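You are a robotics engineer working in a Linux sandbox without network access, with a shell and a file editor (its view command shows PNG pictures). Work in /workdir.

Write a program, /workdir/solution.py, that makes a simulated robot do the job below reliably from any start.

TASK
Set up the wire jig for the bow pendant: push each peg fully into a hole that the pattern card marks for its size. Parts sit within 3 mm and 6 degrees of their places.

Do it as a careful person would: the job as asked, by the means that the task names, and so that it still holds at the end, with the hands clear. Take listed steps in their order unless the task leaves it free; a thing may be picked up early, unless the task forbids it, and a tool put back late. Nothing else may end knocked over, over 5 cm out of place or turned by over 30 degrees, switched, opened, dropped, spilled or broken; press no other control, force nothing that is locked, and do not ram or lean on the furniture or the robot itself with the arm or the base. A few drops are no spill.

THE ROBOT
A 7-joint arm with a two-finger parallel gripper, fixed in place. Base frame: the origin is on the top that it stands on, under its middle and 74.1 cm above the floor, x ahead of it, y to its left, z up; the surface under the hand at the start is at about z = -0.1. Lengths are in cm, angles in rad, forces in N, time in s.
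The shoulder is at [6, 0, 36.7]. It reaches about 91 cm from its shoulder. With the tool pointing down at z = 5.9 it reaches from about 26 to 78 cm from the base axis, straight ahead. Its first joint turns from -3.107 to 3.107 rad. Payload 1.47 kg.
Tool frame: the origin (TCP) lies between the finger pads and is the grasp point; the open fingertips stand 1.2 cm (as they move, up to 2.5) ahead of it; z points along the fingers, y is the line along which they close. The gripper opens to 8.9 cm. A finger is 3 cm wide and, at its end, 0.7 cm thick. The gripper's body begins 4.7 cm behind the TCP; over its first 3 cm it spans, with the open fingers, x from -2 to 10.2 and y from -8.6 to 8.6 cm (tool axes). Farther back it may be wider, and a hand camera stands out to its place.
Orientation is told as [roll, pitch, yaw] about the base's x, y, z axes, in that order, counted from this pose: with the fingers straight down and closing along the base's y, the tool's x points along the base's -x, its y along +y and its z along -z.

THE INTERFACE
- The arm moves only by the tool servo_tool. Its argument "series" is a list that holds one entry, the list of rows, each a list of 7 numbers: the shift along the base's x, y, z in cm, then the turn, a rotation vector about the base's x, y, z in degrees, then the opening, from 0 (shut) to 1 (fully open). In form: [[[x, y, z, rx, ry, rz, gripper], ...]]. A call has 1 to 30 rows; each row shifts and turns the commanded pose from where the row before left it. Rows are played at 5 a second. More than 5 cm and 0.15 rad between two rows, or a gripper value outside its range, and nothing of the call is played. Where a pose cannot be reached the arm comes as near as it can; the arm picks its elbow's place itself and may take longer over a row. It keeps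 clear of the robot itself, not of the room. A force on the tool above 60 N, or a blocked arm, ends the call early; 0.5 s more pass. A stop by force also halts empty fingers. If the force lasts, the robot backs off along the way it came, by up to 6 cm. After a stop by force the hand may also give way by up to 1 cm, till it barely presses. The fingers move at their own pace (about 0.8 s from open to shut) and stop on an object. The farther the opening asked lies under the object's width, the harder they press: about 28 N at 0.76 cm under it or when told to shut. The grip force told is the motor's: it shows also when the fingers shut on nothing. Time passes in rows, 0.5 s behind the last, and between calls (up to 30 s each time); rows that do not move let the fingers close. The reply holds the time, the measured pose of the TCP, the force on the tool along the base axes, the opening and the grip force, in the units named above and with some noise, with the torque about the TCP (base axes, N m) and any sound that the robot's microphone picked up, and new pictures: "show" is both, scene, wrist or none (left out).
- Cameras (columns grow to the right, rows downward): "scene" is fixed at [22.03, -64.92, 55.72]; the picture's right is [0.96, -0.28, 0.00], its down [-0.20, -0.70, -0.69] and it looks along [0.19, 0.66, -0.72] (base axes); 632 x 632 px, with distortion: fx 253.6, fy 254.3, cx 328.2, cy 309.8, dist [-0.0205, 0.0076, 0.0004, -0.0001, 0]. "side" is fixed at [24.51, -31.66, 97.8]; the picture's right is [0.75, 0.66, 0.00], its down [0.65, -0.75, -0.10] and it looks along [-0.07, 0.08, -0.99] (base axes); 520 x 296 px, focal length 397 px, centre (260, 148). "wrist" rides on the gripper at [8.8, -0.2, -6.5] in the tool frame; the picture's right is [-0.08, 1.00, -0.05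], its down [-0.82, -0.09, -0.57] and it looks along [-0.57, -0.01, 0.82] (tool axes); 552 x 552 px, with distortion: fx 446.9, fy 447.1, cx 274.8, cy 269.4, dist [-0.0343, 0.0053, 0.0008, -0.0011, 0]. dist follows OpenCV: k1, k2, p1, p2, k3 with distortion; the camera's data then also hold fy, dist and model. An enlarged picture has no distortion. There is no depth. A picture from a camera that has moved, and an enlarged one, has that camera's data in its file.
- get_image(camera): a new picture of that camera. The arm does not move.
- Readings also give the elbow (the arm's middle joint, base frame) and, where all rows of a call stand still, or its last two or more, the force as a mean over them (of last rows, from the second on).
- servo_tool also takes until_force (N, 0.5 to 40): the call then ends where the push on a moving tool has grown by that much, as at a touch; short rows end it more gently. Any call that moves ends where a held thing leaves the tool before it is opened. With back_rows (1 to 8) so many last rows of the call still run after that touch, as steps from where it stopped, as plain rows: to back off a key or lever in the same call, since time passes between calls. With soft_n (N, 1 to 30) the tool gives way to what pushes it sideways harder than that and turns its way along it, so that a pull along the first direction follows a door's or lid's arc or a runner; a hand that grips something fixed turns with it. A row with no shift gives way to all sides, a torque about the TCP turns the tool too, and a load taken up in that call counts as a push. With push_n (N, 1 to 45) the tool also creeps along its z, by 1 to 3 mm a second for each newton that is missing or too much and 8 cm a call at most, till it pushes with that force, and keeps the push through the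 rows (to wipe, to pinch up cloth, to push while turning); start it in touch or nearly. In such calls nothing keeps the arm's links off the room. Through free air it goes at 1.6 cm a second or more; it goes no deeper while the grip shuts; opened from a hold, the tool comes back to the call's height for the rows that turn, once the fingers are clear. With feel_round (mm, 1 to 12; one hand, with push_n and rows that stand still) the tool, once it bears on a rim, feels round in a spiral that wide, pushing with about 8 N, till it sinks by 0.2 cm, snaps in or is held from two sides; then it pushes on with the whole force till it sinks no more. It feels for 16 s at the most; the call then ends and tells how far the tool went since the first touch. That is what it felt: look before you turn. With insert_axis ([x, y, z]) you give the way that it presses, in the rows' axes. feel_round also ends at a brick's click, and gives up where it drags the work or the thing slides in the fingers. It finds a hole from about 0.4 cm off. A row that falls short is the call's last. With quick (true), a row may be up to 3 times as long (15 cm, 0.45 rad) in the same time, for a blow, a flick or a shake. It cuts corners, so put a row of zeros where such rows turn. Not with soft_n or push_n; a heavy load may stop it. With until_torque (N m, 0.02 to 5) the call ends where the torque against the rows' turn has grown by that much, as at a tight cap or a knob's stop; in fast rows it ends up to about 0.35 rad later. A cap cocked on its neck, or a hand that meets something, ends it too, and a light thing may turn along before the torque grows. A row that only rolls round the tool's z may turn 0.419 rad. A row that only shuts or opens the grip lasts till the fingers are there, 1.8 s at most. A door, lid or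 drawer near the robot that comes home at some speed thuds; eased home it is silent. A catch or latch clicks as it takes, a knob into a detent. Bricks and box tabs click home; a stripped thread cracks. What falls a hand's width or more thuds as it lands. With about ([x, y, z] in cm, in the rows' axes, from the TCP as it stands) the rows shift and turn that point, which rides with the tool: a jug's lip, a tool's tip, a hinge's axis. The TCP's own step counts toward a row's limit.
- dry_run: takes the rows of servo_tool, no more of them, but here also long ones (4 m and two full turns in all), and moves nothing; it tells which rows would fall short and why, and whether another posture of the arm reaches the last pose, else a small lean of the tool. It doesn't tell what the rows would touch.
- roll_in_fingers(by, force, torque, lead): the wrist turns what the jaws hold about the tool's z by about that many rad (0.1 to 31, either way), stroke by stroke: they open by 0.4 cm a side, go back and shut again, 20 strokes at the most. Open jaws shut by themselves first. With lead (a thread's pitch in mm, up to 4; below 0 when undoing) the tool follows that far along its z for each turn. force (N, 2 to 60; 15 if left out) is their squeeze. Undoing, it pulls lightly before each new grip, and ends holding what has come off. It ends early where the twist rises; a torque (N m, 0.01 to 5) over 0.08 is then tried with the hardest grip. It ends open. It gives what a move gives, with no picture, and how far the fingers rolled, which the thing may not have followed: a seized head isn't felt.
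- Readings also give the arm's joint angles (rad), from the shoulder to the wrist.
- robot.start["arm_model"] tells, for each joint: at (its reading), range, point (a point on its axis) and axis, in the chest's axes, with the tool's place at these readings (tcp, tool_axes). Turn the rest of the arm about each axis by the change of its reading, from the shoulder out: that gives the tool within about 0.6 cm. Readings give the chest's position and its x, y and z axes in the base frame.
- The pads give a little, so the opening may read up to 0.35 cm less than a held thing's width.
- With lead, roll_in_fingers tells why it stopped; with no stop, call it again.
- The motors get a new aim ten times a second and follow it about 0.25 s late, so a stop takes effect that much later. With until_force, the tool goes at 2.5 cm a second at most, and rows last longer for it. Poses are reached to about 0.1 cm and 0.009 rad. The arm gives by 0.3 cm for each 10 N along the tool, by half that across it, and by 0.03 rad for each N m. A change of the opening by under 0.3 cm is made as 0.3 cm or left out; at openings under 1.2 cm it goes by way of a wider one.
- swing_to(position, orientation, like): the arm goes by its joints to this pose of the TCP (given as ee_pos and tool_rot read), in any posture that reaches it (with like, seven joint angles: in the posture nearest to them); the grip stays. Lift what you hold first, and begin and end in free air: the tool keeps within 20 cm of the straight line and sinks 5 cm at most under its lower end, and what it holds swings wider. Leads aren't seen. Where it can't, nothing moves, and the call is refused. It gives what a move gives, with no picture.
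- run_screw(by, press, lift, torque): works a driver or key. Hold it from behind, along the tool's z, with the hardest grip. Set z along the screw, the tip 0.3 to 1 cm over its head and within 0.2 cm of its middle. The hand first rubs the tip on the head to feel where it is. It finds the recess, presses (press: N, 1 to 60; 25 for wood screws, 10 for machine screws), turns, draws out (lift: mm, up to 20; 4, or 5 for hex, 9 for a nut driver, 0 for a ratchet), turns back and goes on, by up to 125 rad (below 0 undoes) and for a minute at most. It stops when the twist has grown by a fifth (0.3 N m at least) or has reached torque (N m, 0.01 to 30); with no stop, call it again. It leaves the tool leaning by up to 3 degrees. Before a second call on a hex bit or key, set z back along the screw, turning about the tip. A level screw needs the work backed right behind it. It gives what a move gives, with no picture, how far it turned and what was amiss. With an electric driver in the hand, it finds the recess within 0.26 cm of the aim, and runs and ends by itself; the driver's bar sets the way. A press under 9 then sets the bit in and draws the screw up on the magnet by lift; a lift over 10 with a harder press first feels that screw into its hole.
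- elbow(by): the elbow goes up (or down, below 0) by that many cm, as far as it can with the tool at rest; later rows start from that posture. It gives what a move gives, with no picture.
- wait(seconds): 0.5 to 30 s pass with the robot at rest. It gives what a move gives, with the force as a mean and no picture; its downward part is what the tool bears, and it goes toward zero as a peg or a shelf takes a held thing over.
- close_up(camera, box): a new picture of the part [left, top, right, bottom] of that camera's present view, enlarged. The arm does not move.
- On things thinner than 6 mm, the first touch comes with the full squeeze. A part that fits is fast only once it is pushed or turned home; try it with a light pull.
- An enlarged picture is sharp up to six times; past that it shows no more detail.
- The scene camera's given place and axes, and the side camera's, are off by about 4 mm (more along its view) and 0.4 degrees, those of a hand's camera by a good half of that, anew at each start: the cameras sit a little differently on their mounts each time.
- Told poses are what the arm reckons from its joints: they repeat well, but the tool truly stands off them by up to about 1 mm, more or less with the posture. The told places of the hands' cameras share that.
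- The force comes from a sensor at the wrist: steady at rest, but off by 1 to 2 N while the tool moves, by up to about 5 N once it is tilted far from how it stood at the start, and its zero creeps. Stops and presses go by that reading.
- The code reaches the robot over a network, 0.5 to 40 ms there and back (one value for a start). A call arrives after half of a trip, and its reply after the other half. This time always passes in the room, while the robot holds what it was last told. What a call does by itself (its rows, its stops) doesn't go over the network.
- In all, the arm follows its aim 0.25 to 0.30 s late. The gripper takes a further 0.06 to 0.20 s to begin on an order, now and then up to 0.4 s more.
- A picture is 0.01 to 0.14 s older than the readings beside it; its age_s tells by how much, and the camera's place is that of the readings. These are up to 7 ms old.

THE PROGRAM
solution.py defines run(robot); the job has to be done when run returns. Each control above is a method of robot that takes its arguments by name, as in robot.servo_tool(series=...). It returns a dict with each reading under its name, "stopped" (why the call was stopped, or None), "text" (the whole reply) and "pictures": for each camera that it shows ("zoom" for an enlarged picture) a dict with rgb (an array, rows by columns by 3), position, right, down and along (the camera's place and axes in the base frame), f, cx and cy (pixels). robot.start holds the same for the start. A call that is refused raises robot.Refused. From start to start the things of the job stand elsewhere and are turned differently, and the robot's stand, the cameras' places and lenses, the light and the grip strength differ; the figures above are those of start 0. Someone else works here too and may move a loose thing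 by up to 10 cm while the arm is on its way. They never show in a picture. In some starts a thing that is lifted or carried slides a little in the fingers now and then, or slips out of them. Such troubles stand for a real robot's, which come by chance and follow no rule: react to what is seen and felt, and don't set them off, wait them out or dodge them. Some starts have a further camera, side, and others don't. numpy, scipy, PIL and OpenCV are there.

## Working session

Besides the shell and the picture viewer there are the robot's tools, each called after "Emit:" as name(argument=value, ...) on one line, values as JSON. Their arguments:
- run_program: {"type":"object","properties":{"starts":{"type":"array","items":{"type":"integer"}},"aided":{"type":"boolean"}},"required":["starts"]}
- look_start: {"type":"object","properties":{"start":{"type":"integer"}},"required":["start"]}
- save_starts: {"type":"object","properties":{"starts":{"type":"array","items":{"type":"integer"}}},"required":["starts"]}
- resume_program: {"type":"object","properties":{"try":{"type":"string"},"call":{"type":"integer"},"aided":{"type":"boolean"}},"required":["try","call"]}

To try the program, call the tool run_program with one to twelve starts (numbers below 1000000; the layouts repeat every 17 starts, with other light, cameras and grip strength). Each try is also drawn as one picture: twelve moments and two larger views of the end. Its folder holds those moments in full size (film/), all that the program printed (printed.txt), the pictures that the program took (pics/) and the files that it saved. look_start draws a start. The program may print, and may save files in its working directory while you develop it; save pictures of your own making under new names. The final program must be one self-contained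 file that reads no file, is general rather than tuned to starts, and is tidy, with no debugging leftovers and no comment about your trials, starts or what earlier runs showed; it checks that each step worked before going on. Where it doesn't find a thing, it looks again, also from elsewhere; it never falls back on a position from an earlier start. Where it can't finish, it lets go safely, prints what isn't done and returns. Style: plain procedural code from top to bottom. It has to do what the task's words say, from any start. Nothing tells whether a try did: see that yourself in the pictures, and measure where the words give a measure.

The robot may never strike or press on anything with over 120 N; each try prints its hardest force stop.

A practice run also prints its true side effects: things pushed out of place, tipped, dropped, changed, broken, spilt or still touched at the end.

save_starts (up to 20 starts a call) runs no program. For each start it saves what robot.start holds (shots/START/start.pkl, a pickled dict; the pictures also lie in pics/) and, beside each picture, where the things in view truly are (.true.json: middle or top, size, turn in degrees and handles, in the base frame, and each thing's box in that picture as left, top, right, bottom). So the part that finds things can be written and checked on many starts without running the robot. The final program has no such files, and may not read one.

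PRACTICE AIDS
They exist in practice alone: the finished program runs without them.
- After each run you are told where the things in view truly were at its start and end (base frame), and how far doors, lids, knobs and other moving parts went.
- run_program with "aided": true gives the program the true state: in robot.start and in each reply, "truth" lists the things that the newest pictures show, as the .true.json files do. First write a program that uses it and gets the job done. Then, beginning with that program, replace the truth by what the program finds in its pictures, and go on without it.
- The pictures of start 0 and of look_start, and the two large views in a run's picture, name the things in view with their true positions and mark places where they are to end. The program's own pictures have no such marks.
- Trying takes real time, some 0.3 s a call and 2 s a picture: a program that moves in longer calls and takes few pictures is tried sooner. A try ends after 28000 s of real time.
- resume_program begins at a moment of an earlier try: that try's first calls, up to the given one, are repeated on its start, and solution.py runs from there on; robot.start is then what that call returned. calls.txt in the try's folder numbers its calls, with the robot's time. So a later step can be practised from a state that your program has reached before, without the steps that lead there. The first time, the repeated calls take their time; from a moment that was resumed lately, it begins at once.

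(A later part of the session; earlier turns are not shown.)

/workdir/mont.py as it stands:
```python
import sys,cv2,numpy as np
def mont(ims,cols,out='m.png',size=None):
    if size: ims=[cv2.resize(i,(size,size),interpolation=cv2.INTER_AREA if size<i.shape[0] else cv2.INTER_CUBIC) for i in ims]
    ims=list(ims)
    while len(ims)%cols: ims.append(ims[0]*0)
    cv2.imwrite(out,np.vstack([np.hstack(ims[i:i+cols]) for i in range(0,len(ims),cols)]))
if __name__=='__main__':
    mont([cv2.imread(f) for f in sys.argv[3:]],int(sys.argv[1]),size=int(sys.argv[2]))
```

```bash
cd /workdir && cat src/p0*.py src/p1*.py
```

```text
"""Set up the wire jig: put every peg into a hole that the pattern card marks for its size.

Lengths are in cm, angles in rad, forces in N; places are in the base frame.
"""
import itertools
import math
from types import SimpleNamespace as Record

import cv2
import numpy as np
from scipy.optimize import least_squares
from scipy.spatial.transform import Rotation

UP = np.array([0.0, 0.0, 1.0])
TOOL_DOWN = np.diag([-1.0, 1.0, -1.0])

# Elbow up, with the wrist turned outward or, to get close to the base, inward.
POSTURES = np.array([[0, 0.3, 0, 2.0, 0, 0.7, 0], [0, 0.3, 0, 2.6, 2.7, -0.3, 0]])

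# How far off the hand camera's place and turn, and the joints' readings, are likely to be.
LIKELY_ERRORS = np.repeat([0.3, 0.005, 0.0005], [3, 3, 7])

# The gripper.
FULL_WIDTH = 8.87
SHUT = 0.3
PAD_HALF = 1.5
PAD_END = 2.52
HOVER = 5.0  # height over a grip from which the hand comes straight down
LET_GO = 0.6  # how far the fingers open to leave a peg
HARDEST_PUSH = 50.0
PUSH_LEAN = 0.52  # the arm gives outward under a load, so a straight push is aimed inward

# The kit's proportions. Its real size is these times world.scale, which is measured.
SMALL, MEDIUM, LARGE = range(3)
SIZE_NAMES = ("small", "medium", "large")
HEAD_RADII = (0.6, 0.8, 1.1)
HEAD_LENGTH = 2.0
PIN_RADIUS = 0.3
PIN_LENGTH = 0.9
BEVEL = 0.06  # round the top of a head
CHAMFER = 0.11  # round the tip of a pin
MOUTH_DEPTH = 0.12  # a pin that is this far in stands in the hole by itself
PITCH = 2.2
PLATE_SIZE = np.array([23.1, 14.45, 1.6])
BLOCK_SIZE = np.array([19.5, 9.65, 1.8])
ANVIL_SIZES = np.outer([0.92, 0.96, 1.0, 1.04, 1.08], [9.0, 9.0, 2.7])
CARD_PITCH = 3.4
CARD_SLOPE = math.radians(60)
CARD_HEIGHT = 27.0
UNSEEN_HEIGHT = 5.5  # all but the card is lower than this

# The hole grid in pitches from its middle: columns 1 to 9 along x, rows A to E down y.
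HOLE_NAMES = [row + str(column) for row in "ABCDE" for column in range(1, 10)]
GRID = np.array([[x, y, 0.0] for y in range(2, -3, -1) for x in range(-4, 5)])

# Where to look for pegs, from the plate's middle along the bench and toward the card.
SURVEY_RINGS = (
    np.array([(-14, -10), (-25, -12), (-36, -8), (-36, 7), (-25, 10), (-14, 9),
              (14, 9), (25, 10), (36, 7), (36, -8), (25, -12), (14, -10)]),
    np.array([(0, 10), (0, -22), (-15, -24), (-30, -24), (-46, -16), (-50, -3), (-48, 12),
              (48, 12), (50, -3), (46, -16), (30, -24), (15, -24)]))

# Where to try for a hole that the pin has missed: along the pads, and across them.
HOLE_SEARCHES = (np.array([(0, 0), (0.22, 0), (-0.22, 0), (0, 0.2), (0, -0.2)]),
                 np.array([(0, 0), (0.42, 0), (-0.42, 0), (0.2, 0.2), (-0.2, 0.2), (-0.2, -0.2),
                           (0.2, -0.2)]))

# Ways to change five numbers by one step, for the searches that fit an outline.
NUDGES = np.array(list(itertools.product((0.0, -1.0, 1.0), repeat=5)))
FEW_NUDGES = NUDGES[np.count_nonzero(NUDGES, axis=1) < 3]
# The pieces of a cylinder's outline; those that run across its own body count less.
OUTLINE_WEIGHTS = np.repeat([1.0, 0.3, 1.0], [8, 8, 20])

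arm = Record()
world = Record()


# ---------------------------------------------------------------- geometry

def norm(v):
    return np.linalg.norm(v, axis=-1)


def unit(v):
    return v / np.maximum(norm(v), 1e-9)[..., None]


def turn(vector):
    return Rotation.from_rotvec(vector).as_matrix()


def turn_between(first, second):
    """The rotation vector that takes the first axes to the second."""
    return Rotation.from_matrix(second @ np.swapaxes(first, -1, -2)).as_rotvec()


def turn_onto(first, second):
    """The least turn that takes one direction to another."""
    hinge = np.cross(first, second)
    return turn(unit(hinge) * math.atan2(norm(hinge), first @ second))


def yawed(yaw, slope=0.0):
    return turn([0, 0, yaw]) @ turn([slope, 0, 0])


def heading(angle):
    return np.stack([np.cos(angle), np.sin(angle), np.zeros_like(angle)], -1)


def circle(count):
    return np.arange(count) * 2 * math.pi / count


def lattice(*values):
    return np.array(list(itertools.product(*values)), float)


def box(centre, half, axes=np.eye(3), is_round=False):
    """A box, or with is_round a cylinder about the third of its axes."""
    return Record(centre=np.array(centre, float), half=np.array(half, float), axes=axes,
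                  is_round=is_round)


def corners(solid):
    return solid.centre + (lattice((-1, 1), (-1, 1), (-1, 1)) * solid.half) @ solid.axes.T


def distance_to(solid, points):
    local = np.abs((points - solid.centre) @ solid.axes)
    if solid.is_round:
        local[..., 0] = local[..., 1] = np.hypot(local[..., 0], local[..., 1])
    over = (local - solid.half)[..., int(solid.is_round):]
    return norm(np.maximum(over, 0)) + np.minimum(over.max(-1), 0)


def hidden(points, eye, solids):
    """Which of the points lie behind one of the boxes, as seen from the eye."""
    result = np.zeros(np.broadcast(points, eye).shape[:-1], bool)
    for solid in solids:
        start = (points - solid.centre) @ solid.axes
        way = (eye - points) @ solid.axes + 1e-9
        low, high = (-solid.half - start) / way, (solid.half - start) / way
        enter, leave = np.minimum(low, high).max(-1), np.maximum(low, high).min(-1)
        result |= (enter < leave) & (leave > 0) & (enter < 1)
    return result


# ---------------------------------------------------------------- the arm and what it may hit

def set_up_arm(robot):
    start = robot.start
    model, chest = start["arm_model"], np.array(start["chest position"])
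    arm.robot = robot
    arm.rest = np.array(model["at"])
    arm.limits = np.array(model["range"]) + [0.16, -0.16]
    arm.limits[1, 0] = -0.6  # the elbow stays over the stand, as a wall may be close behind
    arm.limits[3] = 0.62, model["range"][3][1] - 0.05  # it may fold, but is never quite straight
    arm.pivots = np.array(model["point"]) + chest
    arm.hinges = unit(np.array(model["axis"]))
    arm.rest_position = np.array(model["tcp"]) + chest
    arm.rest_axes = np.array(model["tool_axes"]).T
    arm.opening = FULL_WIDTH
    arm.held = None
    arm.joint_errors, arm.lens_shift, arm.lens_turn = np.zeros(7), np.zeros(3), np.eye(3)
    take_readings(start)
    camera = start["pictures"]["wrist"]
    arm.lens = (camera["position"] - arm.position) @ arm.axes
    arm.lens_axes = arm.axes.T @ np.array([camera["right"], camera["down"], camera["along"]]).T


def true_pose(position, axes, joints):
    """A told pose of the tool or its camera, with the joints' measured errors taken out."""
    _, _, (pivots,), (hinges,) = forward(joints[None])
    return (position + arm.joint_errors @ np.cross(hinges, position - pivots),
            turn(arm.joint_errors @ hinges) @ axes)


def take_readings(reply):
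    arm.joints = np.array(reply["joint angles"], float)
    arm.told = (np.array(reply["ee_pos"], float),
                Rotation.from_euler("xyz", reply["tool_rot"]).as_matrix() @ TOOL_DOWN, arm.joints)
    arm.position, arm.axes = true_pose(*arm.told)
    arm.width = reply["gripper_width"]
    arm.force = np.array(reply.get("mean force", reply["wrist_force"]), float)
    return reply


def forward(joints):
    """Tool places, tool axes, joint places and joint axes for rows of joint angles."""
    spin, shift = np.tile(np.eye(3), (len(joints), 1, 1)), np.zeros((len(joints), 3))
    pivots, hinges = [], []
    for pivot, hinge, angles in zip(arm.pivots, arm.hinges, (joints - arm.rest).T):
        pivots.append(spin @ pivot + shift)
        hinges.append(spin @ hinge)
        spin = spin @ turn(angles[:, None] * hinge)
        shift = pivots[-1] - spin @ pivot
    return (spin @ arm.rest_position + shift, spin @ arm.rest_axes,
            np.stack(pivots, 1), np.stack(hinges, 1))


def inverse(positions, axes, near=None, posture=POSTURES[0]):
    """Joint angles for rows of tool poses, in that posture or near given ones, and which fit."""
    joints = np.array(np.broadcast_to(posture if near is None else near, (len(positions), 7)))
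    if near is None:
        wrist = positions - 24.7 * axes[:, :, 2] - arm.pivots[0]
        joints[:, 0] = np.arctan2(wrist[:, 1], wrist[:, 0])
        left = np.swapaxes(forward(joints)[1], 1, 2) @ axes
        joints[:, 6] = np.arctan2(left[:, 1, 0] - left[:, 0, 1], left[:, 0, 0] + left[:, 1, 1])
    for _ in range(30):
        ease = np.tile([1, 1, 0.3, 1, 0.7, 1, 1], (len(joints), 1))
        ease[(joints[..., None] == arm.limits).any(-1)] = 0.1
        reached, reached_axes, pivots, hinges = forward(joints)
        error = np.hstack([(positions - reached) / 30, turn_between(reached_axes, axes)])
        effect = np.dstack([np.cross(hinges, reached[:, None] - pivots) / 30, hinges])
        effect = effect * ease[..., None]
        damped = np.swapaxes(effect, 1, 2) @ effect + 5e-4 * np.eye(6)
        step = (effect @ np.linalg.solve(damped, error[..., None]))[..., 0] * ease
        joints += step / np.maximum(1, np.abs(step).max(1, keepdims=True) / 0.4)
        joints[:, :6] = np.clip(joints[:, :6], *arm.limits[:6].T)
    if near is None:
        joints[:, 6] = (joints[:, 6] + math.pi) % (2 * math.pi) - math.pi
    most_elbow_swing = np.where(np.abs(joints[:, 4]) > 2.8, 1.4, 0.65)
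    at_ease = (np.abs(joints[:, 2]) < most_elbow_swing) & (joints[:, 5] > -0.5)
    fits = (np.abs(joints[:, 6]) < arm.limits[6, 1]) & (norm(error) < 0.002) & at_ease
    return np.clip(joints, *arm.limits.T), fits


def finger_boxes(width):
    """Pads and their backing in the tool frame; the fingers draw back as they open."""
    end = PAD_END - 5.87 + math.sqrt(5.87 ** 2 - (width / 2 - 0.8) ** 2)
    return [part for side in (-1, 1) for part in (
        box([0, side * (width / 2 + 0.35), end - 2.0], [PAD_HALF, 0.35, 2.0]),
        box([0, side * (width / 2 + 1.0), end - 2.4], [0.9, 0.3, 1.6]))]


def finger_balls(width, spacing=0.5):
    """Points on the fingers, as rows of x, y, z and a radius of nought."""
    points = []
    for part in finger_boxes(width):
        along_x, along_z = (np.linspace(-h, h, int(2 * h / spacing) + 2) for h in part.half[::2])
        points.append(part.centre + lattice(along_x, (-part.half[1], part.half[1]), along_z))
    return np.pad(np.vstack(points), ((0, 0), (0, 1)))


def hand_balls(width):
    """Balls (x, y, z, radius) that cover the links, the body, the wrist and the camera."""
    balls = [[x, side * (width / 2 + out), z + width / 12, 1.3] for x in (-0.7, 0.7)
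             for side in (-1, 1) for out, z in ((0.9, -2.4), (2.5, -3.8), (4.3, -4.9))]
    balls += [[0, y, z, radius] for y in (-3.8, 0, 3.8) for z, radius in ((-6.5, 3.1), (-9.5, 3.6))]
    balls += [[0, 0, -13, 5.2], [0, 0, -17, 6], [0, 0, -22, 5.5], [0, 0, -27, 6]]
    balls += [[-4, 0, -8.8, 2.8], [-4, 0, -11, 2.8], [6.3, 0, -10.5, 2.0]]
    balls += [[*(arm.lens - 1.3 * arm.lens_axes[:, 2]), 3.2]]
    return np.array(balls)


def stand_solids():
    """The robot's own stand: slab, foot, column and camera pole."""
    return [box([0.2, 4.2, 8.4], [14, 17.5, 1.8]), box([0, 0, 3], [14, 14, 4], is_round=True),
            box([6, 0, 26], [7, 7, 17], is_round=True),
            box([-10, 17, 60], [4.5, 4.5, 55], is_round=True)]


def card_solids():
    """The card with its prop, the wall and shelves behind it, and walls to either side."""
    card = world.card
    if card is None:
        return [box([0, 0, 0], [200, 200, CARD_HEIGHT])]
    level = yawed(card.yaw)
    half = np.array([6.2, 4.45, 2.5]) * card.pitch
    robot_at = (arm.pivots[0] - world.plate.middle) @ level[:, 0]
    sides = [box(world.plate.middle + side * (max(52, side * robot_at + 19) + 20) * level[:, 0],
                 [20, 90, 120], level) for side in (-1, 1)]
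    return [box(card.middle + card.axes @ [0, -0.25 * card.pitch, -half[2]], half, card.axes),
            box(card.middle + level @ [0, 30, 0], [90, 20, 120], level),
            box(card.middle + level @ [0, 10, 85], [90, 25, 30], level)] + sides


def plate_solid():
    half = PLATE_SIZE * world.scale / 2
    return box(world.plate.middle - half[2] * UP, half, world.plate.axes)


def all_peg_solids(but=None):
    pegs = world.loose + [seated(hole) for hole in world.placed]
    return [solid for peg in pegs if peg is not but for solid in peg_solids(peg)]


def obstacles(but=None):
    """All that the arm may hit; last the table, with what may stand on it unseen."""
    solids = stand_solids() + card_solids() + world.blocks + world.clutter + all_peg_solids(but)
    if world.plate is not None:
        solids.append(plate_solid())
    return solids + [box([0, 0, world.table + world.unseen - 50], [200, 200, 50])]


def gap_of(points, radii, solids, enough=4.0):
    """The least gap between each row of balls and the solids, counted up to enough."""
    gap = np.full(len(points), enough)
    middle = points.mean(1)
    spread = (norm(points - middle[:, None]) + radii).max(1)
    for solid in solids:
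        near = distance_to(solid, middle) - spread < gap
        if near.any():
            gap[near] = np.minimum(gap[near], (distance_to(solid, points[near]) - radii).min(1))
    return gap


def tool_gap(balls, positions, axes, solids):
    """The least gap to the solids of balls that ride with the tool, for rows of tool poses."""
    batches = np.array_split(np.arange(len(axes)), 1 + len(axes) * len(balls) // 200000)
    return np.hstack([gap_of(positions[rows, None] + balls[:, :3] @ np.swapaxes(axes[rows], 1, 2),
                             balls[:, 3], solids) for rows in batches])


def body_gap(joints, width, solids):
    """The least gap of the hand's body and the forearm to the solids and to each other."""
    positions, axes, pivots, _ = forward(joints)
    balls = hand_balls(width)
    hand = positions[:, None] + balls[:, :3] @ np.swapaxes(axes, 1, 2)
    shares = np.linspace(0, 1, 7)[:, None]
    forearm = pivots[:, 3:4] * (1 - shares) + pivots[:, 4:5] * shares
    return np.min([gap_of(hand, balls[:, 3], solids), gap_of(forearm, 7.0, solids),
                   norm(forearm - hand[:, -1:]).min(1) - 9.0], 0)


# ---------------------------------------------------------------- moving

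def play(rows, **options):
    series = [[[float(v) for v in row] + [float(arm.opening / FULL_WIDTH)] for row in rows]]
    return take_readings(arm.robot.servo_tool(series=series, **options))


def rest(rows=1, **options):
    return play([np.zeros(6)] * rows, **options)


def set_opening(width):
    if width != arm.opening:
        arm.opening = width
        rest(3)


def move_by(shift, spin=np.zeros(3), step=2.0, **options):
    """Move the tool in a straight line; tell whether the move ran to its end."""
    count = max(math.ceil(norm(shift) / step), math.ceil(norm(spin) / 0.1), 1)
    count = min(count, 30)
    return not play([np.r_[shift, np.degrees(spin)] / count] * count, **options)["stopped"]


def move_to(position, axes, **options):
    return move_by(position - arm.position, turn_between(arm.axes, axes), **options)


def settle(position, axes):
    """Close in on a pose until the tool is within a fraction of a millimetre of it."""
    for _ in range(4):
        if norm((position - arm.position) * [1, 1, 0.5]) < 0.035:
            break
        move_to(position, axes)
    return norm(position - arm.position) < 0.2


def gaps_at(joints, width, solids, barred=()):
    """Tool places, and the gaps that the fingers with their peg and the rest of the arm keep."""
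    positions, axes, _, _ = forward(joints)
    gap = tool_gap(finger_balls(width, 1.5), positions, axes, solids)
    if arm.held is not None:
        peg = np.array([[*arm.held.middle, 1.4], [*tip_of(arm.held), 0.2]])
        gap = np.minimum(gap, tool_gap(peg, positions, axes, [*solids, *barred]))
    return positions, np.column_stack([gap, body_gap(joints, width, solids)])


def halfway(first, second):
    """Postures between two others, with the tool on the straight line or nearer to the plate."""
    joints = np.linspace(first, second, 3)
    places, axes, _, _ = forward(joints)
    middle = places[::2].mean(0)
    inward = np.zeros(3) if world.plate is None else (world.plate.middle - middle) * [1, 1, 0]
    return inverse(middle + np.outer((0, 0.5, 1), inward), axes[[1, 1, 1]], joints[1])[0]


def plan_way(goal, barred=()):
    """Joint angles to pass on the way to the goal: direct, or raised at either end."""
    solids = obstacles() + [box([0, 0, world.table], [200, 200, 2.9])]
    ends = np.array([arm.joints, goal])
    end_places, end_gaps = gaps_at(ends, arm.width, solids, barred)

    def is_clear(first, second):
        count = 6 + int(np.abs(second - first).max() / 0.04)
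        places, gaps = gaps_at(np.linspace(first, second, count), arm.width, solids, barred)
        near_ends = end_gaps - 0.3 + norm(places[:, None] - end_places)[..., None] * 0.1
        return (gaps >= np.minimum(near_ends.min(1), (1.8, 1.5))).all()

    def link(first, second):
        if is_clear(first, second):
            return [first, second]
        return next(([first, middle, second] for middle in halfway(first, second)
                     if is_clear(first, middle) and is_clear(middle, second)), None)

    axes, outward = forward(ends)[1], (end_places - arm.pivots[0]) * [1, 1, 0]
    uprighting = np.cross(axes[:, :, 2], -UP)
    stops, way = ([arm.joints], [goal]), link(*ends)
    for share, end in itertools.product(np.linspace(0.22, 1, 20) ** 2, (0, 1)):
        if way:
            return [joints for joints in way if norm(joints - ends).min() > 0] + [goal]
        aside = world.dice.uniform(-1, 1, 3) * [18, 18, 0]
        raised = end_places + share * (30 * UP + aside + share * (36 * unit(outward) - outward))
        raised[:, 2] = np.minimum(raised[:, 2], 38)
        stop = inverse(raised, turn(share * uprighting) @ axes, ends)[0][end]
        if is_clear(ends[end], stop):
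            stops[end].append(stop)
            links = (link(other, stop) if end else link(stop, other) for other in stops[1 - end])
            way = next(filter(None, links), None)
    return None


def swing_step(goal, position, axes):
    """One short swing or, if the robot finds none, the same way in small straight moves."""
    angles = Rotation.from_matrix(axes @ TOOL_DOWN).as_euler("xyz")
    try:
        return not take_readings(arm.robot.swing_to(
            position=position.tolist(), orientation=angles.tolist(), like=goal.tolist()))["stopped"]
    except arm.robot.Refused:
        trace("REFUSED", sys.exc_info()[1], goal.round(2), arm.joints)  # DEV
        count = 2 + int(np.abs(goal - arm.joints).max() / 0.2)
        places, all_axes, _, _ = forward(np.linspace(arm.joints, goal, count)[1:])
        places[-1], all_axes[-1] = position, axes
        return all(move_to(place, place_axes) and norm(place - arm.position) < 1
                   for place, place_axes in zip(places, all_axes))


def swing(goal, position=None, axes=None):
    """Go by the joints to a posture, ending on the exact pose if one is given."""
    pieces = 1 + int(np.abs(goal - arm.joints)[:6].max() / 0.9)
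    stops = np.linspace(arm.joints, goal, pieces + 1)[1:]
    places, all_axes, _, _ = forward(stops)
    if position is not None:
        places[-1], all_axes[-1] = position, axes
    return all(map(swing_step, stops, places, all_axes)) and norm(arm.position - places[-1]) < 0.5


def travel(position, axes, joints):
    """Take the tool through free air to a pose; tell whether it got there."""
    way = None
    if arm.held is not None:
        # Rather not over the card, whose slope would send a falling peg rolling off the table.
        way = plan_way(joints, [box(world.card.middle, [21, 8, 100], yawed(world.card.yaw))])
    way = way or plan_way(joints)
    if way is None or len(way) > 1: trace("  way", way and [forward(w[None])[0][0].round() for w in way])  # DEV
    return way is not None and all(map(swing, way[:-1])) and swing(joints, position, axes)
```

```bash
cd /workdir && cat src/p7*.py src/p8*.py
```

```text
# ---------------------------------------------------------------- keeping track of the table

def views_round(spot, distance, count):
    shots = []
    for way in heading(circle(count) + world.dice.uniform(0, 2 * math.pi)):
        shots += filter(None, [look_at(spot, distance, 0.4 * way - UP, unlike=shots)])
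    return shots


def follow_plate(shots):
    """Refine the plate's place from pictures; false if it isn't where it was."""
    sightings = [sight_dots(shot, world.plate) for shot in shots]
    expected = sum(in_view(shot, project(shot, world.plate.holes)).sum() for shot in shots)
    if sum(which.sum() for _, which, _ in sightings) < max(5, 0.2 * expected):
        trace("PLATE few", [w.sum() for _, w, _ in sightings], expected)  # DEV
        return False
    plate = fit_grid(world.plate, sightings, [0, 1, 3])
    misses = np.hstack([norm(project(shot, plate.holes[which]) - pixels)
                        for shot, which, pixels in sightings])
    trace("  plate", len(misses), expected, np.median(misses), plate.middle - world.plate.middle)  # DEV
    if np.median(misses) > 2 or norm(plate.holes - world.plate.holes).max() > 0.3:
        return False
    world.plate = plate
    return True


def look_at_plate():
    """Pictures of the plate from three sides, after finding it anew; none if it is gone."""
    side, back = bench_axes()
    for distance, way in zip((28, 36, 36, 36, 36, 44), (0, -back, side, -side, back, 0)):
        shot = look_at(world.plate.middle + 6 * way, distance)
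        plate = shot and find_plate(shot)
        if plate and plate.axes[:, 0] @ world.plate.axes[:, 0] > 0:
            world.plate = fit_grid(world.plate, [sight_dots(shot, plate)], [0, 1, 3])
        if shot and follow_plate([shot]):
            shots = [shot] + views_round(world.plate.middle, 28, 2)
            if follow_plate(shots) and rim_fits(world.plate, shots):
                return shots
    return []


def is_missing(peg, shots):
    views = views_of(peg, shots, screens())
    (match,), count = peg_match(peg, peg.middle[None], peg.axis[None], views, roughly=True)
    if count < 0.8 or match < 0.45: trace("  SEATED?", peg.size, match, count)  # DEV
    return count > 0.8 and match < 0.3


def note_pegs(pegs, close_spot=None):
    """Sort newly seen pegs into those that stand in a hole marked for them and the loose ones."""
    new = [peg for peg in pegs if all(norm(old.middle - peg.middle) > 1.1 for old in world.loose)]
    for peg in new:
        hole = int(np.argmin(norm(world.plate.holes - peg.middle)))
        depth = world.plate.middle[2] - tip_of(peg)[2]
        is_over = norm((peg.middle - world.plate.holes[hole])[:2]) < 0.7
        is_in = is_over and peg.axis[2] > 0.95 and depth > MOUTH_DEPTH
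        if is_in and world.pattern.get(hole) == peg.size and hole not in world.misfits:
            world.placed.add(hole)
        elif not (is_over and hole in world.placed):
            trace("  loose", peg.size, peg.middle, peg.axis, peg.match, peg.views)  # DEV
            leans = 0 < abs(peg.axis[2]) < 0.99
            seen_closely = close_spot is not None and norm(peg.middle - close_spot) < 4
            peg.is_sure = seen_closely or (peg.views > 2.8 and peg.match > 0.55 and not leans)
            world.loose.append(peg)


def note_boxes(shots):
    """Add the peg blocks that the pictures show, and the bench block with the work on it."""
    taken = stand_solids() + card_solids()[:2] + [plate_solid()] + world.clutter
    world.blocks += find_boxes(shots, [BLOCK_SIZE * world.scale], taken + world.blocks)
    for anvil in find_boxes(shots, ANVIL_SIZES, taken + world.blocks):
        world.clutter += [anvil, box(anvil.centre + 2.6 * UP, [2.6, 2.6, 1.6], anvil.axes)]
    trace("boxes", [b.centre for b in world.blocks + world.clutter])  # DEV


def is_short_of(size):
    return sum(peg.size == size for peg in world.loose) < len(open_holes(size))


def check_doubts(doubts, pegs):
    """While a peg is missing, look closely at what is most like one."""
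    known = [peg.middle for peg in pegs]
    for _ in range(4):
        doubts = [doubt for doubt in doubts if is_short_of(doubt.size)
                  and all(norm(doubt.middle - spot) > 2.5 for spot in known)]
        if doubts:
            trace("DOUBT", doubts[0].size, doubts[0].middle, doubts[0].match, doubts[0].views)  # DEV
            look_closely(doubts[0].middle)
            known += [peg.middle for peg in doubts[:1] + world.loose]


def survey():
    """Find out afresh where everything is, looking farther out while a peg is missing."""
    DEV.tag = "survey"  # DEV
    world.unseen = UNSEEN_HEIGHT
    shots = look_at_plate()
    if not shots:
        return False
    world.blocks, world.clutter, world.loose, world.shots = [], [], [], shots
    world.placed = {hole for hole in world.placed if not is_missing(seated(hole), shots)}
    world.pressed &= world.placed
    trace("survey placed", len(world.placed), len(world.pressed))  # DEV
    for places in SURVEY_RINGS:
        if any(map(is_short_of, range(3))):
            world.unseen = UNSEEN_HEIGHT
            for offset in (places + world.dice.uniform(-1.5, 1.5, 2)) @ bench_axes():
                shots += filter(None, [look_at(world.plate.middle + offset, 28)])
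            world.unseen = 0.0
            note_boxes(shots)
            pegs, doubts = find_pegs(shots, world.plate.middle, (68, 38))
            note_pegs(pegs)
            check_doubts(doubts, pegs)
    world.unseen = 0.0
    return True


def look_closely(spot):
    """Find the pegs round a spot anew in close views."""
    DEV.tag = "close"  # DEV
    world.loose.append(make_peg(LARGE, spot, UP))
    pegs = find_pegs(views_round(spot, 22, 3), spot, (11, 11))[0]
    world.loose = [old for old in world.loose if norm(old.middle - spot) > 4]
    note_pegs(pegs, spot)


# ---------------------------------------------------------------- handling pegs

def note_release():
    """The peg has left the fingers: remember where to look for it."""
    spot = arm.position + arm.axes @ arm.held.middle
    world.last_spot, arm.held = np.r_[spot[:2], floor_under(spot[None]) + 1], None


def still_held():
    if arm.held is not None and arm.width < arm.opening + 0.35:
        trace("LOST", arm.width, arm.position)  # DEV
        note_release()
    return arm.held is not None


def hover_over(plan):
    return travel(plan.position + HOVER * UP, plan.axes, plan.joints)


def rise_to(height):
    for _ in range(3):
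        if arm.position[2] < height - 0.2:
            move_by((height - arm.position[2]) * UP, step=1.0)


def lower_to(position, axes):
    """Come down onto a pose exactly; false if something is in the way."""
    return move_to(position, axes, step=0.5, until_force=4) and settle(position, axes)


def let_go():
    if still_held():
        note_release()
        set_opening(arm.width + LET_GO)


def pick_up(peg, grip):
    """Check from above that the peg is still there, take hold of it and lift it."""
    DEV.tag = "pick"  # DEV
    trace("PICK", peg.size, peg.middle, peg.axis, "cost", grip.cost, "seat", in_hand(peg, grip.position, grip.axes).middle, peg.axis @ grip.axes, grip.joints)  # DEV
    world.failed_grips.append((peg.middle, grip.axes))
    world.misfits.clear()
    set_opening(grip.opening)
    if not hover_over(grip):
        trace("NO WAY")  # DEV
        return False
    shot, held = take_shot(), in_hand(peg, grip.position, grip.axes)
    glimpse = fit_peg(peg, [shot], (0.1, 0.04))
    seen = fit_peg(peg, peg.shots + [shot] * 3, (0.05, 0.025))
    trace("  glimpse", glimpse.match, glimpse.views, glimpse.middle - peg.middle, true_near(peg))  # DEV
    if glimpse.views > 0.3 and (glimpse.match < 0.35 or norm(glimpse.middle - seen.middle) > 0.45):
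        trace("GONE")  # DEV
        return False
    if norm(seen.axis - peg.axis) > 0.2:
        trace("TURNED")  # DEV
        return False
    axes = turn_onto(peg.axis, seen.axis) @ grip.axes
    position = seen.middle - axes @ held.middle
    position[2] = grip.position[2]
    if lower_to(position + 2.2 * UP, axes):
        move_to(position, axes, step=0.25, until_force=3)
    trace("  down", arm.position - position, true_near(seen))  # DEV
    if norm(position - arm.position) < 0.3:
        set_opening(grip.width - 0.8)
        if abs(arm.width - grip.width) < 0.3:
            arm.held = in_hand(seen, arm.position, arm.axes)
            arm.held.middle[1] = held.middle[1]
            world.loose = [other for other in world.loose if other is not peg]
        else:
            trace("WIDTH", arm.width, grip.width, arm.force)  # DEV
            set_opening(grip.opening)
    rise_to(grip.position[2] + HOVER)
    if still_held():
        world.failed_grips.pop()
    return still_held()


def nudge(peg):
    """Push a peg that can't be gripped to where there is more room; tell whether it was tried."""
    plan = plan_nudge(peg)
    set_opening(SHUT)
    trace("NUDGE", peg.middle, plan)  # DEV
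    if plan is None or not hover_over(plan):
        return False
    if lower_to(plan.position + UP, plan.axes):
        move_to(plan.position, plan.axes, step=0.2, until_force=3)
        move_by(plan.stroke, step=0.3, until_force=4)
    rise_to(plan.position[2] + HOVER)
    look_closely(peg.middle + 0.4 * plan.stroke)
    return True


def push_down(force):
    """Lower the upright held peg until it meets that force; how far its tip is in the plate."""
    def depth():
        return world.plate.middle[2] - tip_of(in_room(held, arm.position, arm.axes))[2]

    held = arm.held
    left = min(pin_free(held.middle, held.axis), PIN_LENGTH * world.scale) - depth()
    if left > 0.12:
        move_by(-(left + 0.3 + 0.03 * force) * UP, step=0.07, until_force=force)
        trace("  push", force, depth(), arm.force)  # DEV
    return depth() if still_held() else 0.0


def touch_plate(spot):
    """Set the held peg's tip lightly on a spot of the plate; how deep it gets there."""
    axes = turn_onto(arm.axes @ arm.held.axis, UP) @ arm.axes
    above = spot - axes @ tip_of(arm.held) + 0.4 * UP
    rise_to(above[2])
    lower_to(above, axes)
    return push_down(3.5) if still_held() else 0.0


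def sink_into(spot):
    """How deep the pin gets at this spot; under a light push a hole's chamfer draws it in."""
    depth = touch_plate(spot)
    for _ in range(2):
        if 0.06 < depth < 0.3:
            depth = push_down(6)
    return depth


def feel_tip(hole):
    """Touch the plate beside a hole; with a picture, that tells exactly where the pin's tip is."""
    shifts = world.plate.pitch / 2 * heading(circle(8))
    balls = np.vstack([finger_balls(arm.width), hand_balls(arm.width)])
    room = gap_of(arm.position + shifts[:, None] + balls[:, :3] @ arm.axes.T, balls[:, 3],
                  all_peg_solids() + card_solids())
    touch_plate(world.plate.holes[hole] + shifts[np.argmax(room)])
    if not still_held():
        return False
    DEV.tag = "touch"  # DEV
    shot = take_shot()
    see_held(shot)
    tip = tip_of(in_room(arm.held, shot.tool, shot.tool_axes))
    sight = unit(tip - shot.eye)
    way = sight * sight[2] + 0.1 * UP
    arm.held.middle += way * (world.plate.middle[2] - tip[2]) / way[2] @ shot.tool_axes
    trace("  ON PLATE", world.plate.middle[2] - tip[2], true_near(in_room(arm.held, shot.tool, shot.tool_axes)))  # DEV
    follow_plate([shot])
    return abs(world.plate.middle[2] - tip[2]) < 0.7


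def can_go_in():
    return still_held() and pin_free(arm.held.middle, arm.held.axis) > 0.42


def carry_to_hole():
    """Bring the held peg over an open hole and check both there; return the plan, or None."""
    holes, plate_is_checked = free_holes(arm.held.size), False
    for _ in range(4):
        plan = plan_insertion(holes) if holes and can_go_in() else None
        if plan is None:
            trace("  no insertion", can_go_in())  # DEV
            return None
        if not hover_over(plan) and still_held():
            trace("  NO WAY TO HOLE")  # DEV
            world.failed_holes.append(plan.hole)
        elif still_held():
            DEV.tag = "hole"  # DEV
            shot, tip = take_shot(), tip_of(arm.held)
            see_held(shot)
            trace("  over", HOLE_NAMES[plan.hole], true_near(in_room(arm.held, shot.tool, shot.tool_axes)), arm.joints)  # DEV
            if follow_plate([shot]) or plate_is_checked:
                if norm(tip_of(arm.held) - tip) < 0.35:
                    return plan
            elif look_at_plate():
                plate_is_checked = True
            else:
                return None
    return None


def search_hole(plan, offsets, first_try):
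    """Try spots round the hole or, if the pin turns out to have been in, round the first try."""
    middle, closing = world.plate.holes[plan.hole], plan.axes[:, 1] * [1, 1, 0]
    tip = tip_of(in_room(arm.held, *first_try))
    if middle[2] - tip[2] > MOUTH_DEPTH and norm(tip - middle) < 0.4:
        middle = np.r_[tip[:2], middle[2]]
    return any(can_go_in() and sink_into(middle + offset) > MOUTH_DEPTH
               for offset in offsets @ np.array([np.cross(closing, UP), closing]))


def insert():
    """Set the held peg's pin into a hole marked for it, and leave it there."""
    gripped_tip, plan = tip_of(arm.held), carry_to_hole()
    if plan is None:
        return False
    # Until the pin's tip has been felt, its depth is less sure and has to be greater.
    has_slid = norm(tip_of(arm.held) - gripped_tip) > 0.1
    is_in = not has_slid and sink_into(world.plate.holes[plan.hole]) > MOUTH_DEPTH + 0.04
    first_try = arm.position, arm.axes
    for offsets in HOLE_SEARCHES:
        if not is_in and can_go_in() and feel_tip(plan.hole):
            is_in = search_hole(plan, offsets, first_try)
    if is_in:
        let_go()
        world.placed.add(plan.hole)
    else:
        trace("INSERT FAILED")  # DEV
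        world.failed_holes.append(plan.hole)
    rise_to(plan.position[2] + HOVER)
    return is_in


def set_down(grip=None):
    """Put the held peg on a bare spot, or else back where it was."""
    for attempt in range(4):
        plan = still_held() and (plan_set_down() if attempt < 3 else grip)
        if plan and hover_over(plan):
            break
    if not still_held():
        return
    start = arm.position
    if move_by((1.0 - HOVER) * UP, step=0.5, until_force=3):
        for _ in range(15):
            if not move_by(-2.4 * UP, step=0.08, until_force=2.5):
                break
    let_go()
    rise_to(start[2])


def bear_down(home):
    """Push harder and harder on what is under the tool; true if it ends firmly at that height."""
    rest(2)
    unloaded = arm.force
    if move_by(-1.7 * UP, step=0.08, until_force=2.5) or arm.position[2] > home + 0.72:
        return False
    start, asked, push, yielded_at = arm.position, np.zeros(3), np.zeros(3), 12
    way = PUSH_LEAN * unit((arm.pivots[0] - start) * [1, 1, 0]) - UP
    for _ in range(26):
        before, shift = arm.position[2], 0.2 * way + 0.03 * push * [1, 1, 0]
        asked += shift
        if play([np.r_[shift / 2, 0, 0, 0]] * 2 + [np.zeros(6)] * 2)["stopped"]:
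            return False
        height, push = arm.position[2] - home, arm.force - unloaded
        trace("  press", height, push, arm.position - start)  # DEV
        if arm.position[2] < before - 0.04:
            yielded_at = max(yielded_at, push[2])
        at_limit = push[2] > HARDEST_PUSH
        slid_off = height < -0.45 or norm((arm.position - start)[:2]) > 0.55
        has_bottomed = height < -0.04 and push[2] > yielded_at + 8
        is_home = height > -0.45 and (has_bottomed or (at_limit and height < 0.08))
        if is_home or at_limit or slid_off:
            break
    trace("  PRESSED", is_home, height, yielded_at, push[2], arm.position - start)  # DEV
    move_by(arm.position - start - asked, step=0.6)
    return is_home


def press_home(hole):
    """Push on a peg's top with the fingertips, and feel that its head is down on the plate."""
    set_opening(SHUT)
    plan = plan_press(hole)
    if plan is None or not hover_over(plan):
        trace("NO PRESS POSE")  # DEV
        return False
    for _ in range(2):
        is_home = lower_to(plan.position + 1.2 * UP, plan.axes) and bear_down(plan.position[2])
        rise_to(plan.position[2] + HOVER)
        if is_home:
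            world.pressed.add(hole)
            return True
    trace("PRESS FAILED")  # DEV
    world.placed.remove(hole)
    world.misfits.add(hole)
    return False


# ---------------------------------------------------------------- the job

def is_on_plate(peg):
    return distance_to(plate_solid(), np.r_[peg.middle[:2], world.table + 0.5]) < 0


def failures_at(spot):
    return sum(norm(middle - spot) < 1.5 for middle, _ in world.failed_grips)


def needed_pegs():
    """The pegs that are still to be moved; fallen ones first, while there is room."""
    return sorted((peg for peg in world.loose if free_holes(peg.size) or is_on_plate(peg)),
                  key=lambda peg: (failures_at(peg.middle), not is_on_plate(peg),
                                   peg.axis[2] > 0.99, norm(peg.middle - arm.position)))


def next_grip():
    """The next peg with a grip on it, or without one if it has to be looked at first."""
    for peg in needed_pegs():
        grip = plan_grip(peg) if peg.is_sure else None
        if grip is not None or not peg.is_sure:
            return peg, grip
        trace("NO GRIP", peg.size, peg.middle, peg.axis)  # DEV
    return None, None


def move_pegs():
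    """Bring over peg after peg, until none is left or something isn't as expected."""
    for _ in range(3 * len(world.pattern)):
        if not all([press_home(hole) for hole in world.placed - world.pressed]):
            return
        count, misses = len(world.loose), len(world.failed_holes)
        peg, grip = next_grip()
        if peg is None:
            if any(nudge(peg) for peg in needed_pegs()):
                continue
            return
        world.last_spot = peg.middle
        if grip is not None and pick_up(peg, grip):
            if insert():
                continue
            set_down(grip)
        elif grip is not None and failures_at(peg.middle) > 1:
            return
        look_closely(world.last_spot)
        if len(world.loose) < count or len(world.failed_holes) > misses:
            return


def set_up_jig():
    """Do the job; return what kept it from being done, or None."""
    if not locate_plate():
        return "the jig plate wasn't found, so no peg is set"
    if not read_card():
        return "the pattern card couldn't be read, so no peg is set"
    if not measure_jig():
        return "the jig plate couldn't be measured, so no peg is set"
    searches_left = 3
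    for rounds_left in range(12, -1, -1):
        if not survey():
            return "the jig plate was lost from view"
        if len(world.pressed) == len(world.pattern):
            return None
        searches_left -= not needed_pegs() and world.placed == world.pressed
        if not searches_left:
            return "a peg is nowhere to be seen"
        if rounds_left:
            move_pegs()
    return "not every peg could be gripped and set"


def withdraw():
    """Put down what is still held, and take the hand well clear of the work."""
    if still_held():
        set_down()
    if world.plate is not None:
        look_at(world.plate.middle, 40)


def run(robot):
    set_up_arm(robot)
    vars(world).update(
        plate=None, card=None, pattern={}, table=0.0, unseen=UNSEEN_HEIGHT, scale=1.0, shots=[],
        blocks=[], clutter=[], loose=[], placed=set(), pressed=set(), misfits=set(),
        failed_grips=[], failed_holes=[], dice=np.random.default_rng(0))
    try:
        trouble = set_up_jig()
    except (robot.Refused, ValueError, cv2.error) as error:
        trouble = f"a move was refused or a measurement failed ({error})"
        trace("CRASH", __import__("traceback").format_exc())  # DEV
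    withdraw()
    trace("END", trouble, time.time() - DEV.t0, time.process_time())  # DEV
    if trouble is None:
        print(f"All {len(world.pattern)} pegs are pushed home in their marked holes.")
        return
    print(f"Not done: {trouble}.")
    for hole in sorted(set(world.pattern) - world.pressed):
        print(f"{HOLE_NAMES[hole]} has no {SIZE_NAMES[world.pattern[hole]]} peg pushed home.")
```

```bash
cd /workdir && cat dev/off.py && ls runs | tail -40 && ls runs/027_start135 runs/027_start135/k | head -40 && cat src/p2*.py
```

```text
import sys,glob,os,pickle,time,json
sys.path.insert(0,'/workdir')
from mont import mont
src=''.join(open(f).read() for f in sorted(glob.glob('/workdir/src/p*.py')))
open('/tmp/all.py','w').write(src)
exec(compile(src,'/tmp/all.py','exec'),globals())
np.set_printoptions(precision=2, suppress=True, linewidth=170)
DEV=Record(v=False,tag='')
def trace(*a):
    if DEV.v: print(*a)
def keep(p): pass
def load(f,state=True):
    d=pickle.load(open(f,'rb')); p=d['picture']; p['rgb']=cv2.imdecode(p['rgb'],1)
    cal=(getattr(arm,'lens_shift',np.zeros(3)),getattr(arm,'lens_turn',np.eye(3)))
    arm.joint_errors=np.zeros(7); world.unseen=0.0; vars(arm).update(d['arm'])
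    arm.limits=np.array([[-2.894,2.894],[-.6,1.9],[-2.894,2.894],[.62,3.109],[-2.894,2.894],[-1.498,2.947],[-2.894,2.894]])
    if state: vars(world).update(d['world'])
    else: arm.lens_shift,arm.lens_turn=cal
    DEV.truth=d.get('truth',[]); s=make_shot(p); s.rgb=p['rgb']; s.tag=d['tag']; s.file=f; return s
def blank():
    world.card = world.plate = None; world.blocks=[]; world.clutter=[]; world.loose=[]; world.placed={}; world.table=-0.4; world.scale=0.97
    arm.lens_shift,arm.lens_turn=np.zeros(3),np.eye(3)
def bgr(s): return s.rgb[:,:,::-1].copy()
def dots(im,px,col,r=1,k=1):
    for p in px.reshape(-1,2):
        if np.abs(p).max()<5000: cv2.circle(im,(int(round((p[0]+.5)*k-.5)),int(round((p[1]+.5)*k-.5))),r,col,-1)
def scene(d):
    blank(); T=pickle.load(open(d+'/truth.pkl','rb')); tp=[t for t in T if 'plate' in t['name']][0]; tc=[t for t in T if 'card' in t['name']][0]
    fs=sorted(glob.glob(d+'/k/*.pkl'))
    if not os.path.exists(d+'/cal.pkl'):
        S=[load(f,False) for f in fs]; C=[s for s in S if s.tag=='cal']; world.plate=find_plate(C[0])
        calibrate([s for s in S if s.tag!='card'],np.mean([tp['foot_top_z'][1],tp['foot_top_z'][0]+1.6*tp['size'][0]/23.1,tp['centre'][2]+0.8*tp['size'][0]/23.1]))
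        y=math.radians(tc['yaw']); world.card=grid_record([*(np.array(tc['centre'])+yawed(y)@[0,-1.7,0.92]),y,3.4],CARD_SLOPE)
        pickle.dump((vars(world),arm.lens_shift,arm.lens_turn),open(d+'/cal.pkl','wb'))
    w,arm.lens_shift,arm.lens_turn=pickle.load(open(d+'/cal.pkl','rb')); vars(world).update(w)
    return [load(f,False) for f in fs],T
def crop(s,peg,R=40,k=3,draw=True,at=None):
    c=project(s,peg.middle if at is None else at); M=np.array([[k,0,k*(R-c[0])],[0,k,k*(R-c[1])]])
    im=cv2.warpAffine(bgr(s),M,(2*R*k,2*R*k),flags=cv2.INTER_CUBIC); im=(255*(im/255.)**0.7).astype(np.uint8)
    if draw:
        for path in peg_outlines(peg,peg.middle[None],peg.axis[None],s.eye):
            for p in project(s,path[0])*k+M[:,2]: cv2.circle(im,(int(round(p[0])),int(round(p[1]))),1,(0,0,255),-1)
    return im
def label(im,t): cv2.putText(im,t,(3,14),0,0.45,(0,255,0),1); return im
def true_near(peg):
    T = [t for t in DEV.truth if t['name'].endswith(' peg')]
    if not T: return ''
    c = peg.middle - 0.45 * world.scale * peg.axis
    t = min(T, key=lambda t: norm(c - t['centre']))
    return f"err {c - t['centre']} tilt {math.degrees(math.acos(np.clip(peg.axis[2], -1, 1))):.0f}/{t['tilt']}"
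def trace(*a):
    if DEV.v: print(*[round(float(x), 2) if isinstance(x, (float, np.floating)) else x for x in a])
020_start14
020_start15
020_start16
021_start16
022_start16
023_start100
023_start101
023_start102
023_start103
023_start104
023_start105
023_start106
023_start107
023_start108
023_start109
024_start110
024_start111
024_start112
024_start113
024_start114
024_start115
025_start116
025_start117
025_start118
025_start119
025_start120
025_start121
026_start122
026_start123
026_start124
026_start125
026_start126
026_start130
027_start127
027_start128
027_start129
027_start131
027_start135
027_start141
028_start135
runs/027_start135:
calls.txt
film
film.png
k
log.txt
pics
printed.txt
solution.py

runs/027_start135/k:
000.pkl
001.pkl
002.pkl
003.pkl
004.pkl
005.pkl
006.pkl
007.pkl
008.pkl
009.pkl
010.pkl
011.pkl
012.pkl
013.pkl
014.pkl
015.pkl
016.pkl
017.pkl
018.pkl
019.pkl
020.pkl
021.pkl
022.pkl
023.pkl
024.pkl
025.pkl
026.pkl
027.pkl
028.pkl


# ---------------------------------------------------------------- the hand camera

def place_eye(shot):
    """Work out where the tool and the lens were for a picture, with measured errors taken out."""
    position, axes = true_pose(*shot.told)
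    shot.tool_axes = axes @ arm.lens_axes.T
    shot.tool = position - shot.tool_axes @ arm.lens
    shot.eye, shot.axes = position + axes @ arm.lens_shift, axes @ arm.lens_turn


def project(shot, points):
    local = (points - shot.eye) @ shot.axes
    depth = np.maximum(local[..., 2], 0.3)
    x, y = local[..., 0] / depth, local[..., 1] / depth
    k1, k2, p1, p2 = shot.dist[:4]
    r2 = np.minimum(x * x + y * y, 1.6)
    bulge = 1 + k1 * r2 + k2 * r2 * r2
    bent = np.stack([x * bulge + 2 * p1 * x * y + p2 * (r2 + 2 * x * x),
                     y * bulge + 2 * p2 * x * y + p1 * (r2 + 2 * y * y)], -1)
    return bent * shot.focal + shot.centre


def sample(image, pixels):
    """The image's values at the pixels; nought outside it."""
    flat = np.clip(pixels, -9, 9999).reshape(-1, 2).astype(np.float32)
    padded = np.pad(flat, ((0, 256 - len(flat) % 256), (0, 0))).reshape(-1, 256, 2)
    values = cv2.remap(image, padded, None, cv2.INTER_LINEAR)
    return values.reshape(-1, *image.shape[2:])[:len(flat)].reshape(
        pixels.shape[:-1] + image.shape[2:])


def in_view(shot, pixels):
    return sample(shot.clear, pixels) > 252


def colour_at(shot, pixels):
    """Red, green and blue on a log scale, on which differences don't depend on the light."""
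    return np.log(sample(shot.image, pixels) + 12.0)


def grey_at(shot, pixels):
    return colour_at(shot, pixels).mean(-1)


def blur(image, sigma):
    return cv2.GaussianBlur(image, (0, 0), sigma)


def paint(image, shot, points, value, margin=0):
    """Fill the outline that the points have in the picture."""
    pixels = np.clip(project(shot, points), -2e4, 2e4)
    hull = cv2.convexHull(np.round(pixels).astype(np.int32))
    cv2.fillConvexPoly(image, hull, value)
    if margin:
        cv2.polylines(image, [hull], True, value, 2 * margin)


def edge_field(colour):
    """For each pixel the doubled angle of its edge, as a vector that is longest on the edge."""
    dx, dy = (cv2.Scharr(colour, -1, *order, scale=1 / 32) for order in ((1, 0), (0, 1)))
    field = np.dstack([(dy * dy - dx * dx).sum(2), -2 * (dx * dy).sum(2)])
    power = (dx * dx + dy * dy).sum(2) + 1e-9
    ridge = power / cv2.dilate(power, np.ones((3, 3), np.uint8))
    return field * ((0.6 + 0.4 * ridge) / (power + 4 * np.median(power) + 1e-4))[..., None]


def make_shot(picture):
    axes = np.array([picture["right"], picture["down"], picture["along"]]).T
    shot = Record(told=(np.array(picture["position"]), axes, arm.joints),
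                  focal=np.array([picture["f"], picture.get("fy", picture["f"])]),
                  centre=np.array([picture["cx"], picture["cy"]]),
                  dist=picture.get("dist", np.zeros(5)))
    place_eye(shot)
    shot.image = blur(picture["rgb"].astype(np.uint8), 0.7)
    colour = np.log(blur(picture["rgb"].astype(np.float32), 0.7) + 12)
    shot.edges = edge_field(colour)
    shot.wide_edges = 1.4 * blur(shot.edges, 1.3)
    shot.clear = np.full(colour.shape[:2], 255, np.uint8)
    parts = [corners(part) for part in finger_boxes(arm.width)]
    link = np.array([[x, arm.width / 2 + y, parts[0][:, 2].max() + z] for x in (-1.3, 1.3)
                     for y, z in ((0.3, -3.1), (1.3, -3.1), (3.0, -6.5), (0.3, -6.5))])
    for points in parts + [link, link * [1, -1, 1]]:
        paint(shot.clear, shot, shot.tool + points @ shot.tool_axes.T, 0, 5)
    shot.usual = np.median(colour[shot.clear > 0][::50], axis=0)
    return shot


def take_shot():
    picture = rest(show="wrist")["pictures"]["wrist"]
    keep(picture)  # DEV
    return make_shot(picture)


def look_at(target, distance, along=-UP, unlike=()):
    """Take a picture of the target from about that distance and way, unlike the given ones."""
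    yaws, tilts, rolls, stretches = lattice(
        circle(20), (-0.8, -0.5, -0.25, 0, 0.2, 0.4), (0, -0.4, 0.4), (1, 1.2, 1.5)).T
    axes = Rotation.from_euler("ZYX", np.column_stack([yaws, tilts, rolls])).as_matrix() @ TOOL_DOWN
    sight = axes @ arm.lens_axes @ unit(np.array([0, -0.12, 1]))
    eyes = target - distance * stretches[:, None] * sight
    positions = eyes - axes @ arm.lens
    joints, fits = inverse(positions, axes)
    fits[fits] = (gaps_at(joints[fits], FULL_WIDTH, obstacles())[1] > (3.5, 1.5)).all(1)
    if world.card is not None:
        fits &= ~hidden(target + UP, eyes, stand_solids()[:1] + card_solids()[:1])
    cost = (6 * norm(sight - unit(along)) + 5 * stretches + 0.8 * ((rolls != 0) | (tilts < -0.5))
            + np.abs(joints - arm.joints) @ [0.2, 0.2, 0.2, 0.2, 0.4, 0.2, 0.15])
    for shot in unlike:
        cost += 20 * np.maximum(0.45 - norm(sight - unit(target - shot.eye)), 0)
    for index in [i for i in np.argsort(cost) if fits[i]][:6]:
        if travel(positions[index], axes[index], joints[index]):
            if arm.held is None:
                set_opening(FULL_WIDTH)
            return take_shot()
    return None


def look_around():
    """Pictures all round the hand, from above everything that stands on the table."""
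    outward = arm.position - arm.pivots[0]
    facing = math.atan2(outward[1], outward[0])
    if arm.joints[1] > 0.1:
        swing(np.array([facing - arm.joints[2], 0, arm.joints[2], 1.95, 0, 1.25, arm.joints[6]]))
    for angle in (facing, facing - math.copysign(0.6, facing)):
        side = math.copysign(1, arm.joints[6])
        for roll in (2.8, 2.1, 1.4, -2.8, -2.1, -1.4, -0.7, 0.0, 0.7):
            if swing(np.array([angle, -0.42, 0, 2.35, 0, 1.21, side * roll])):
                yield take_shot()
```

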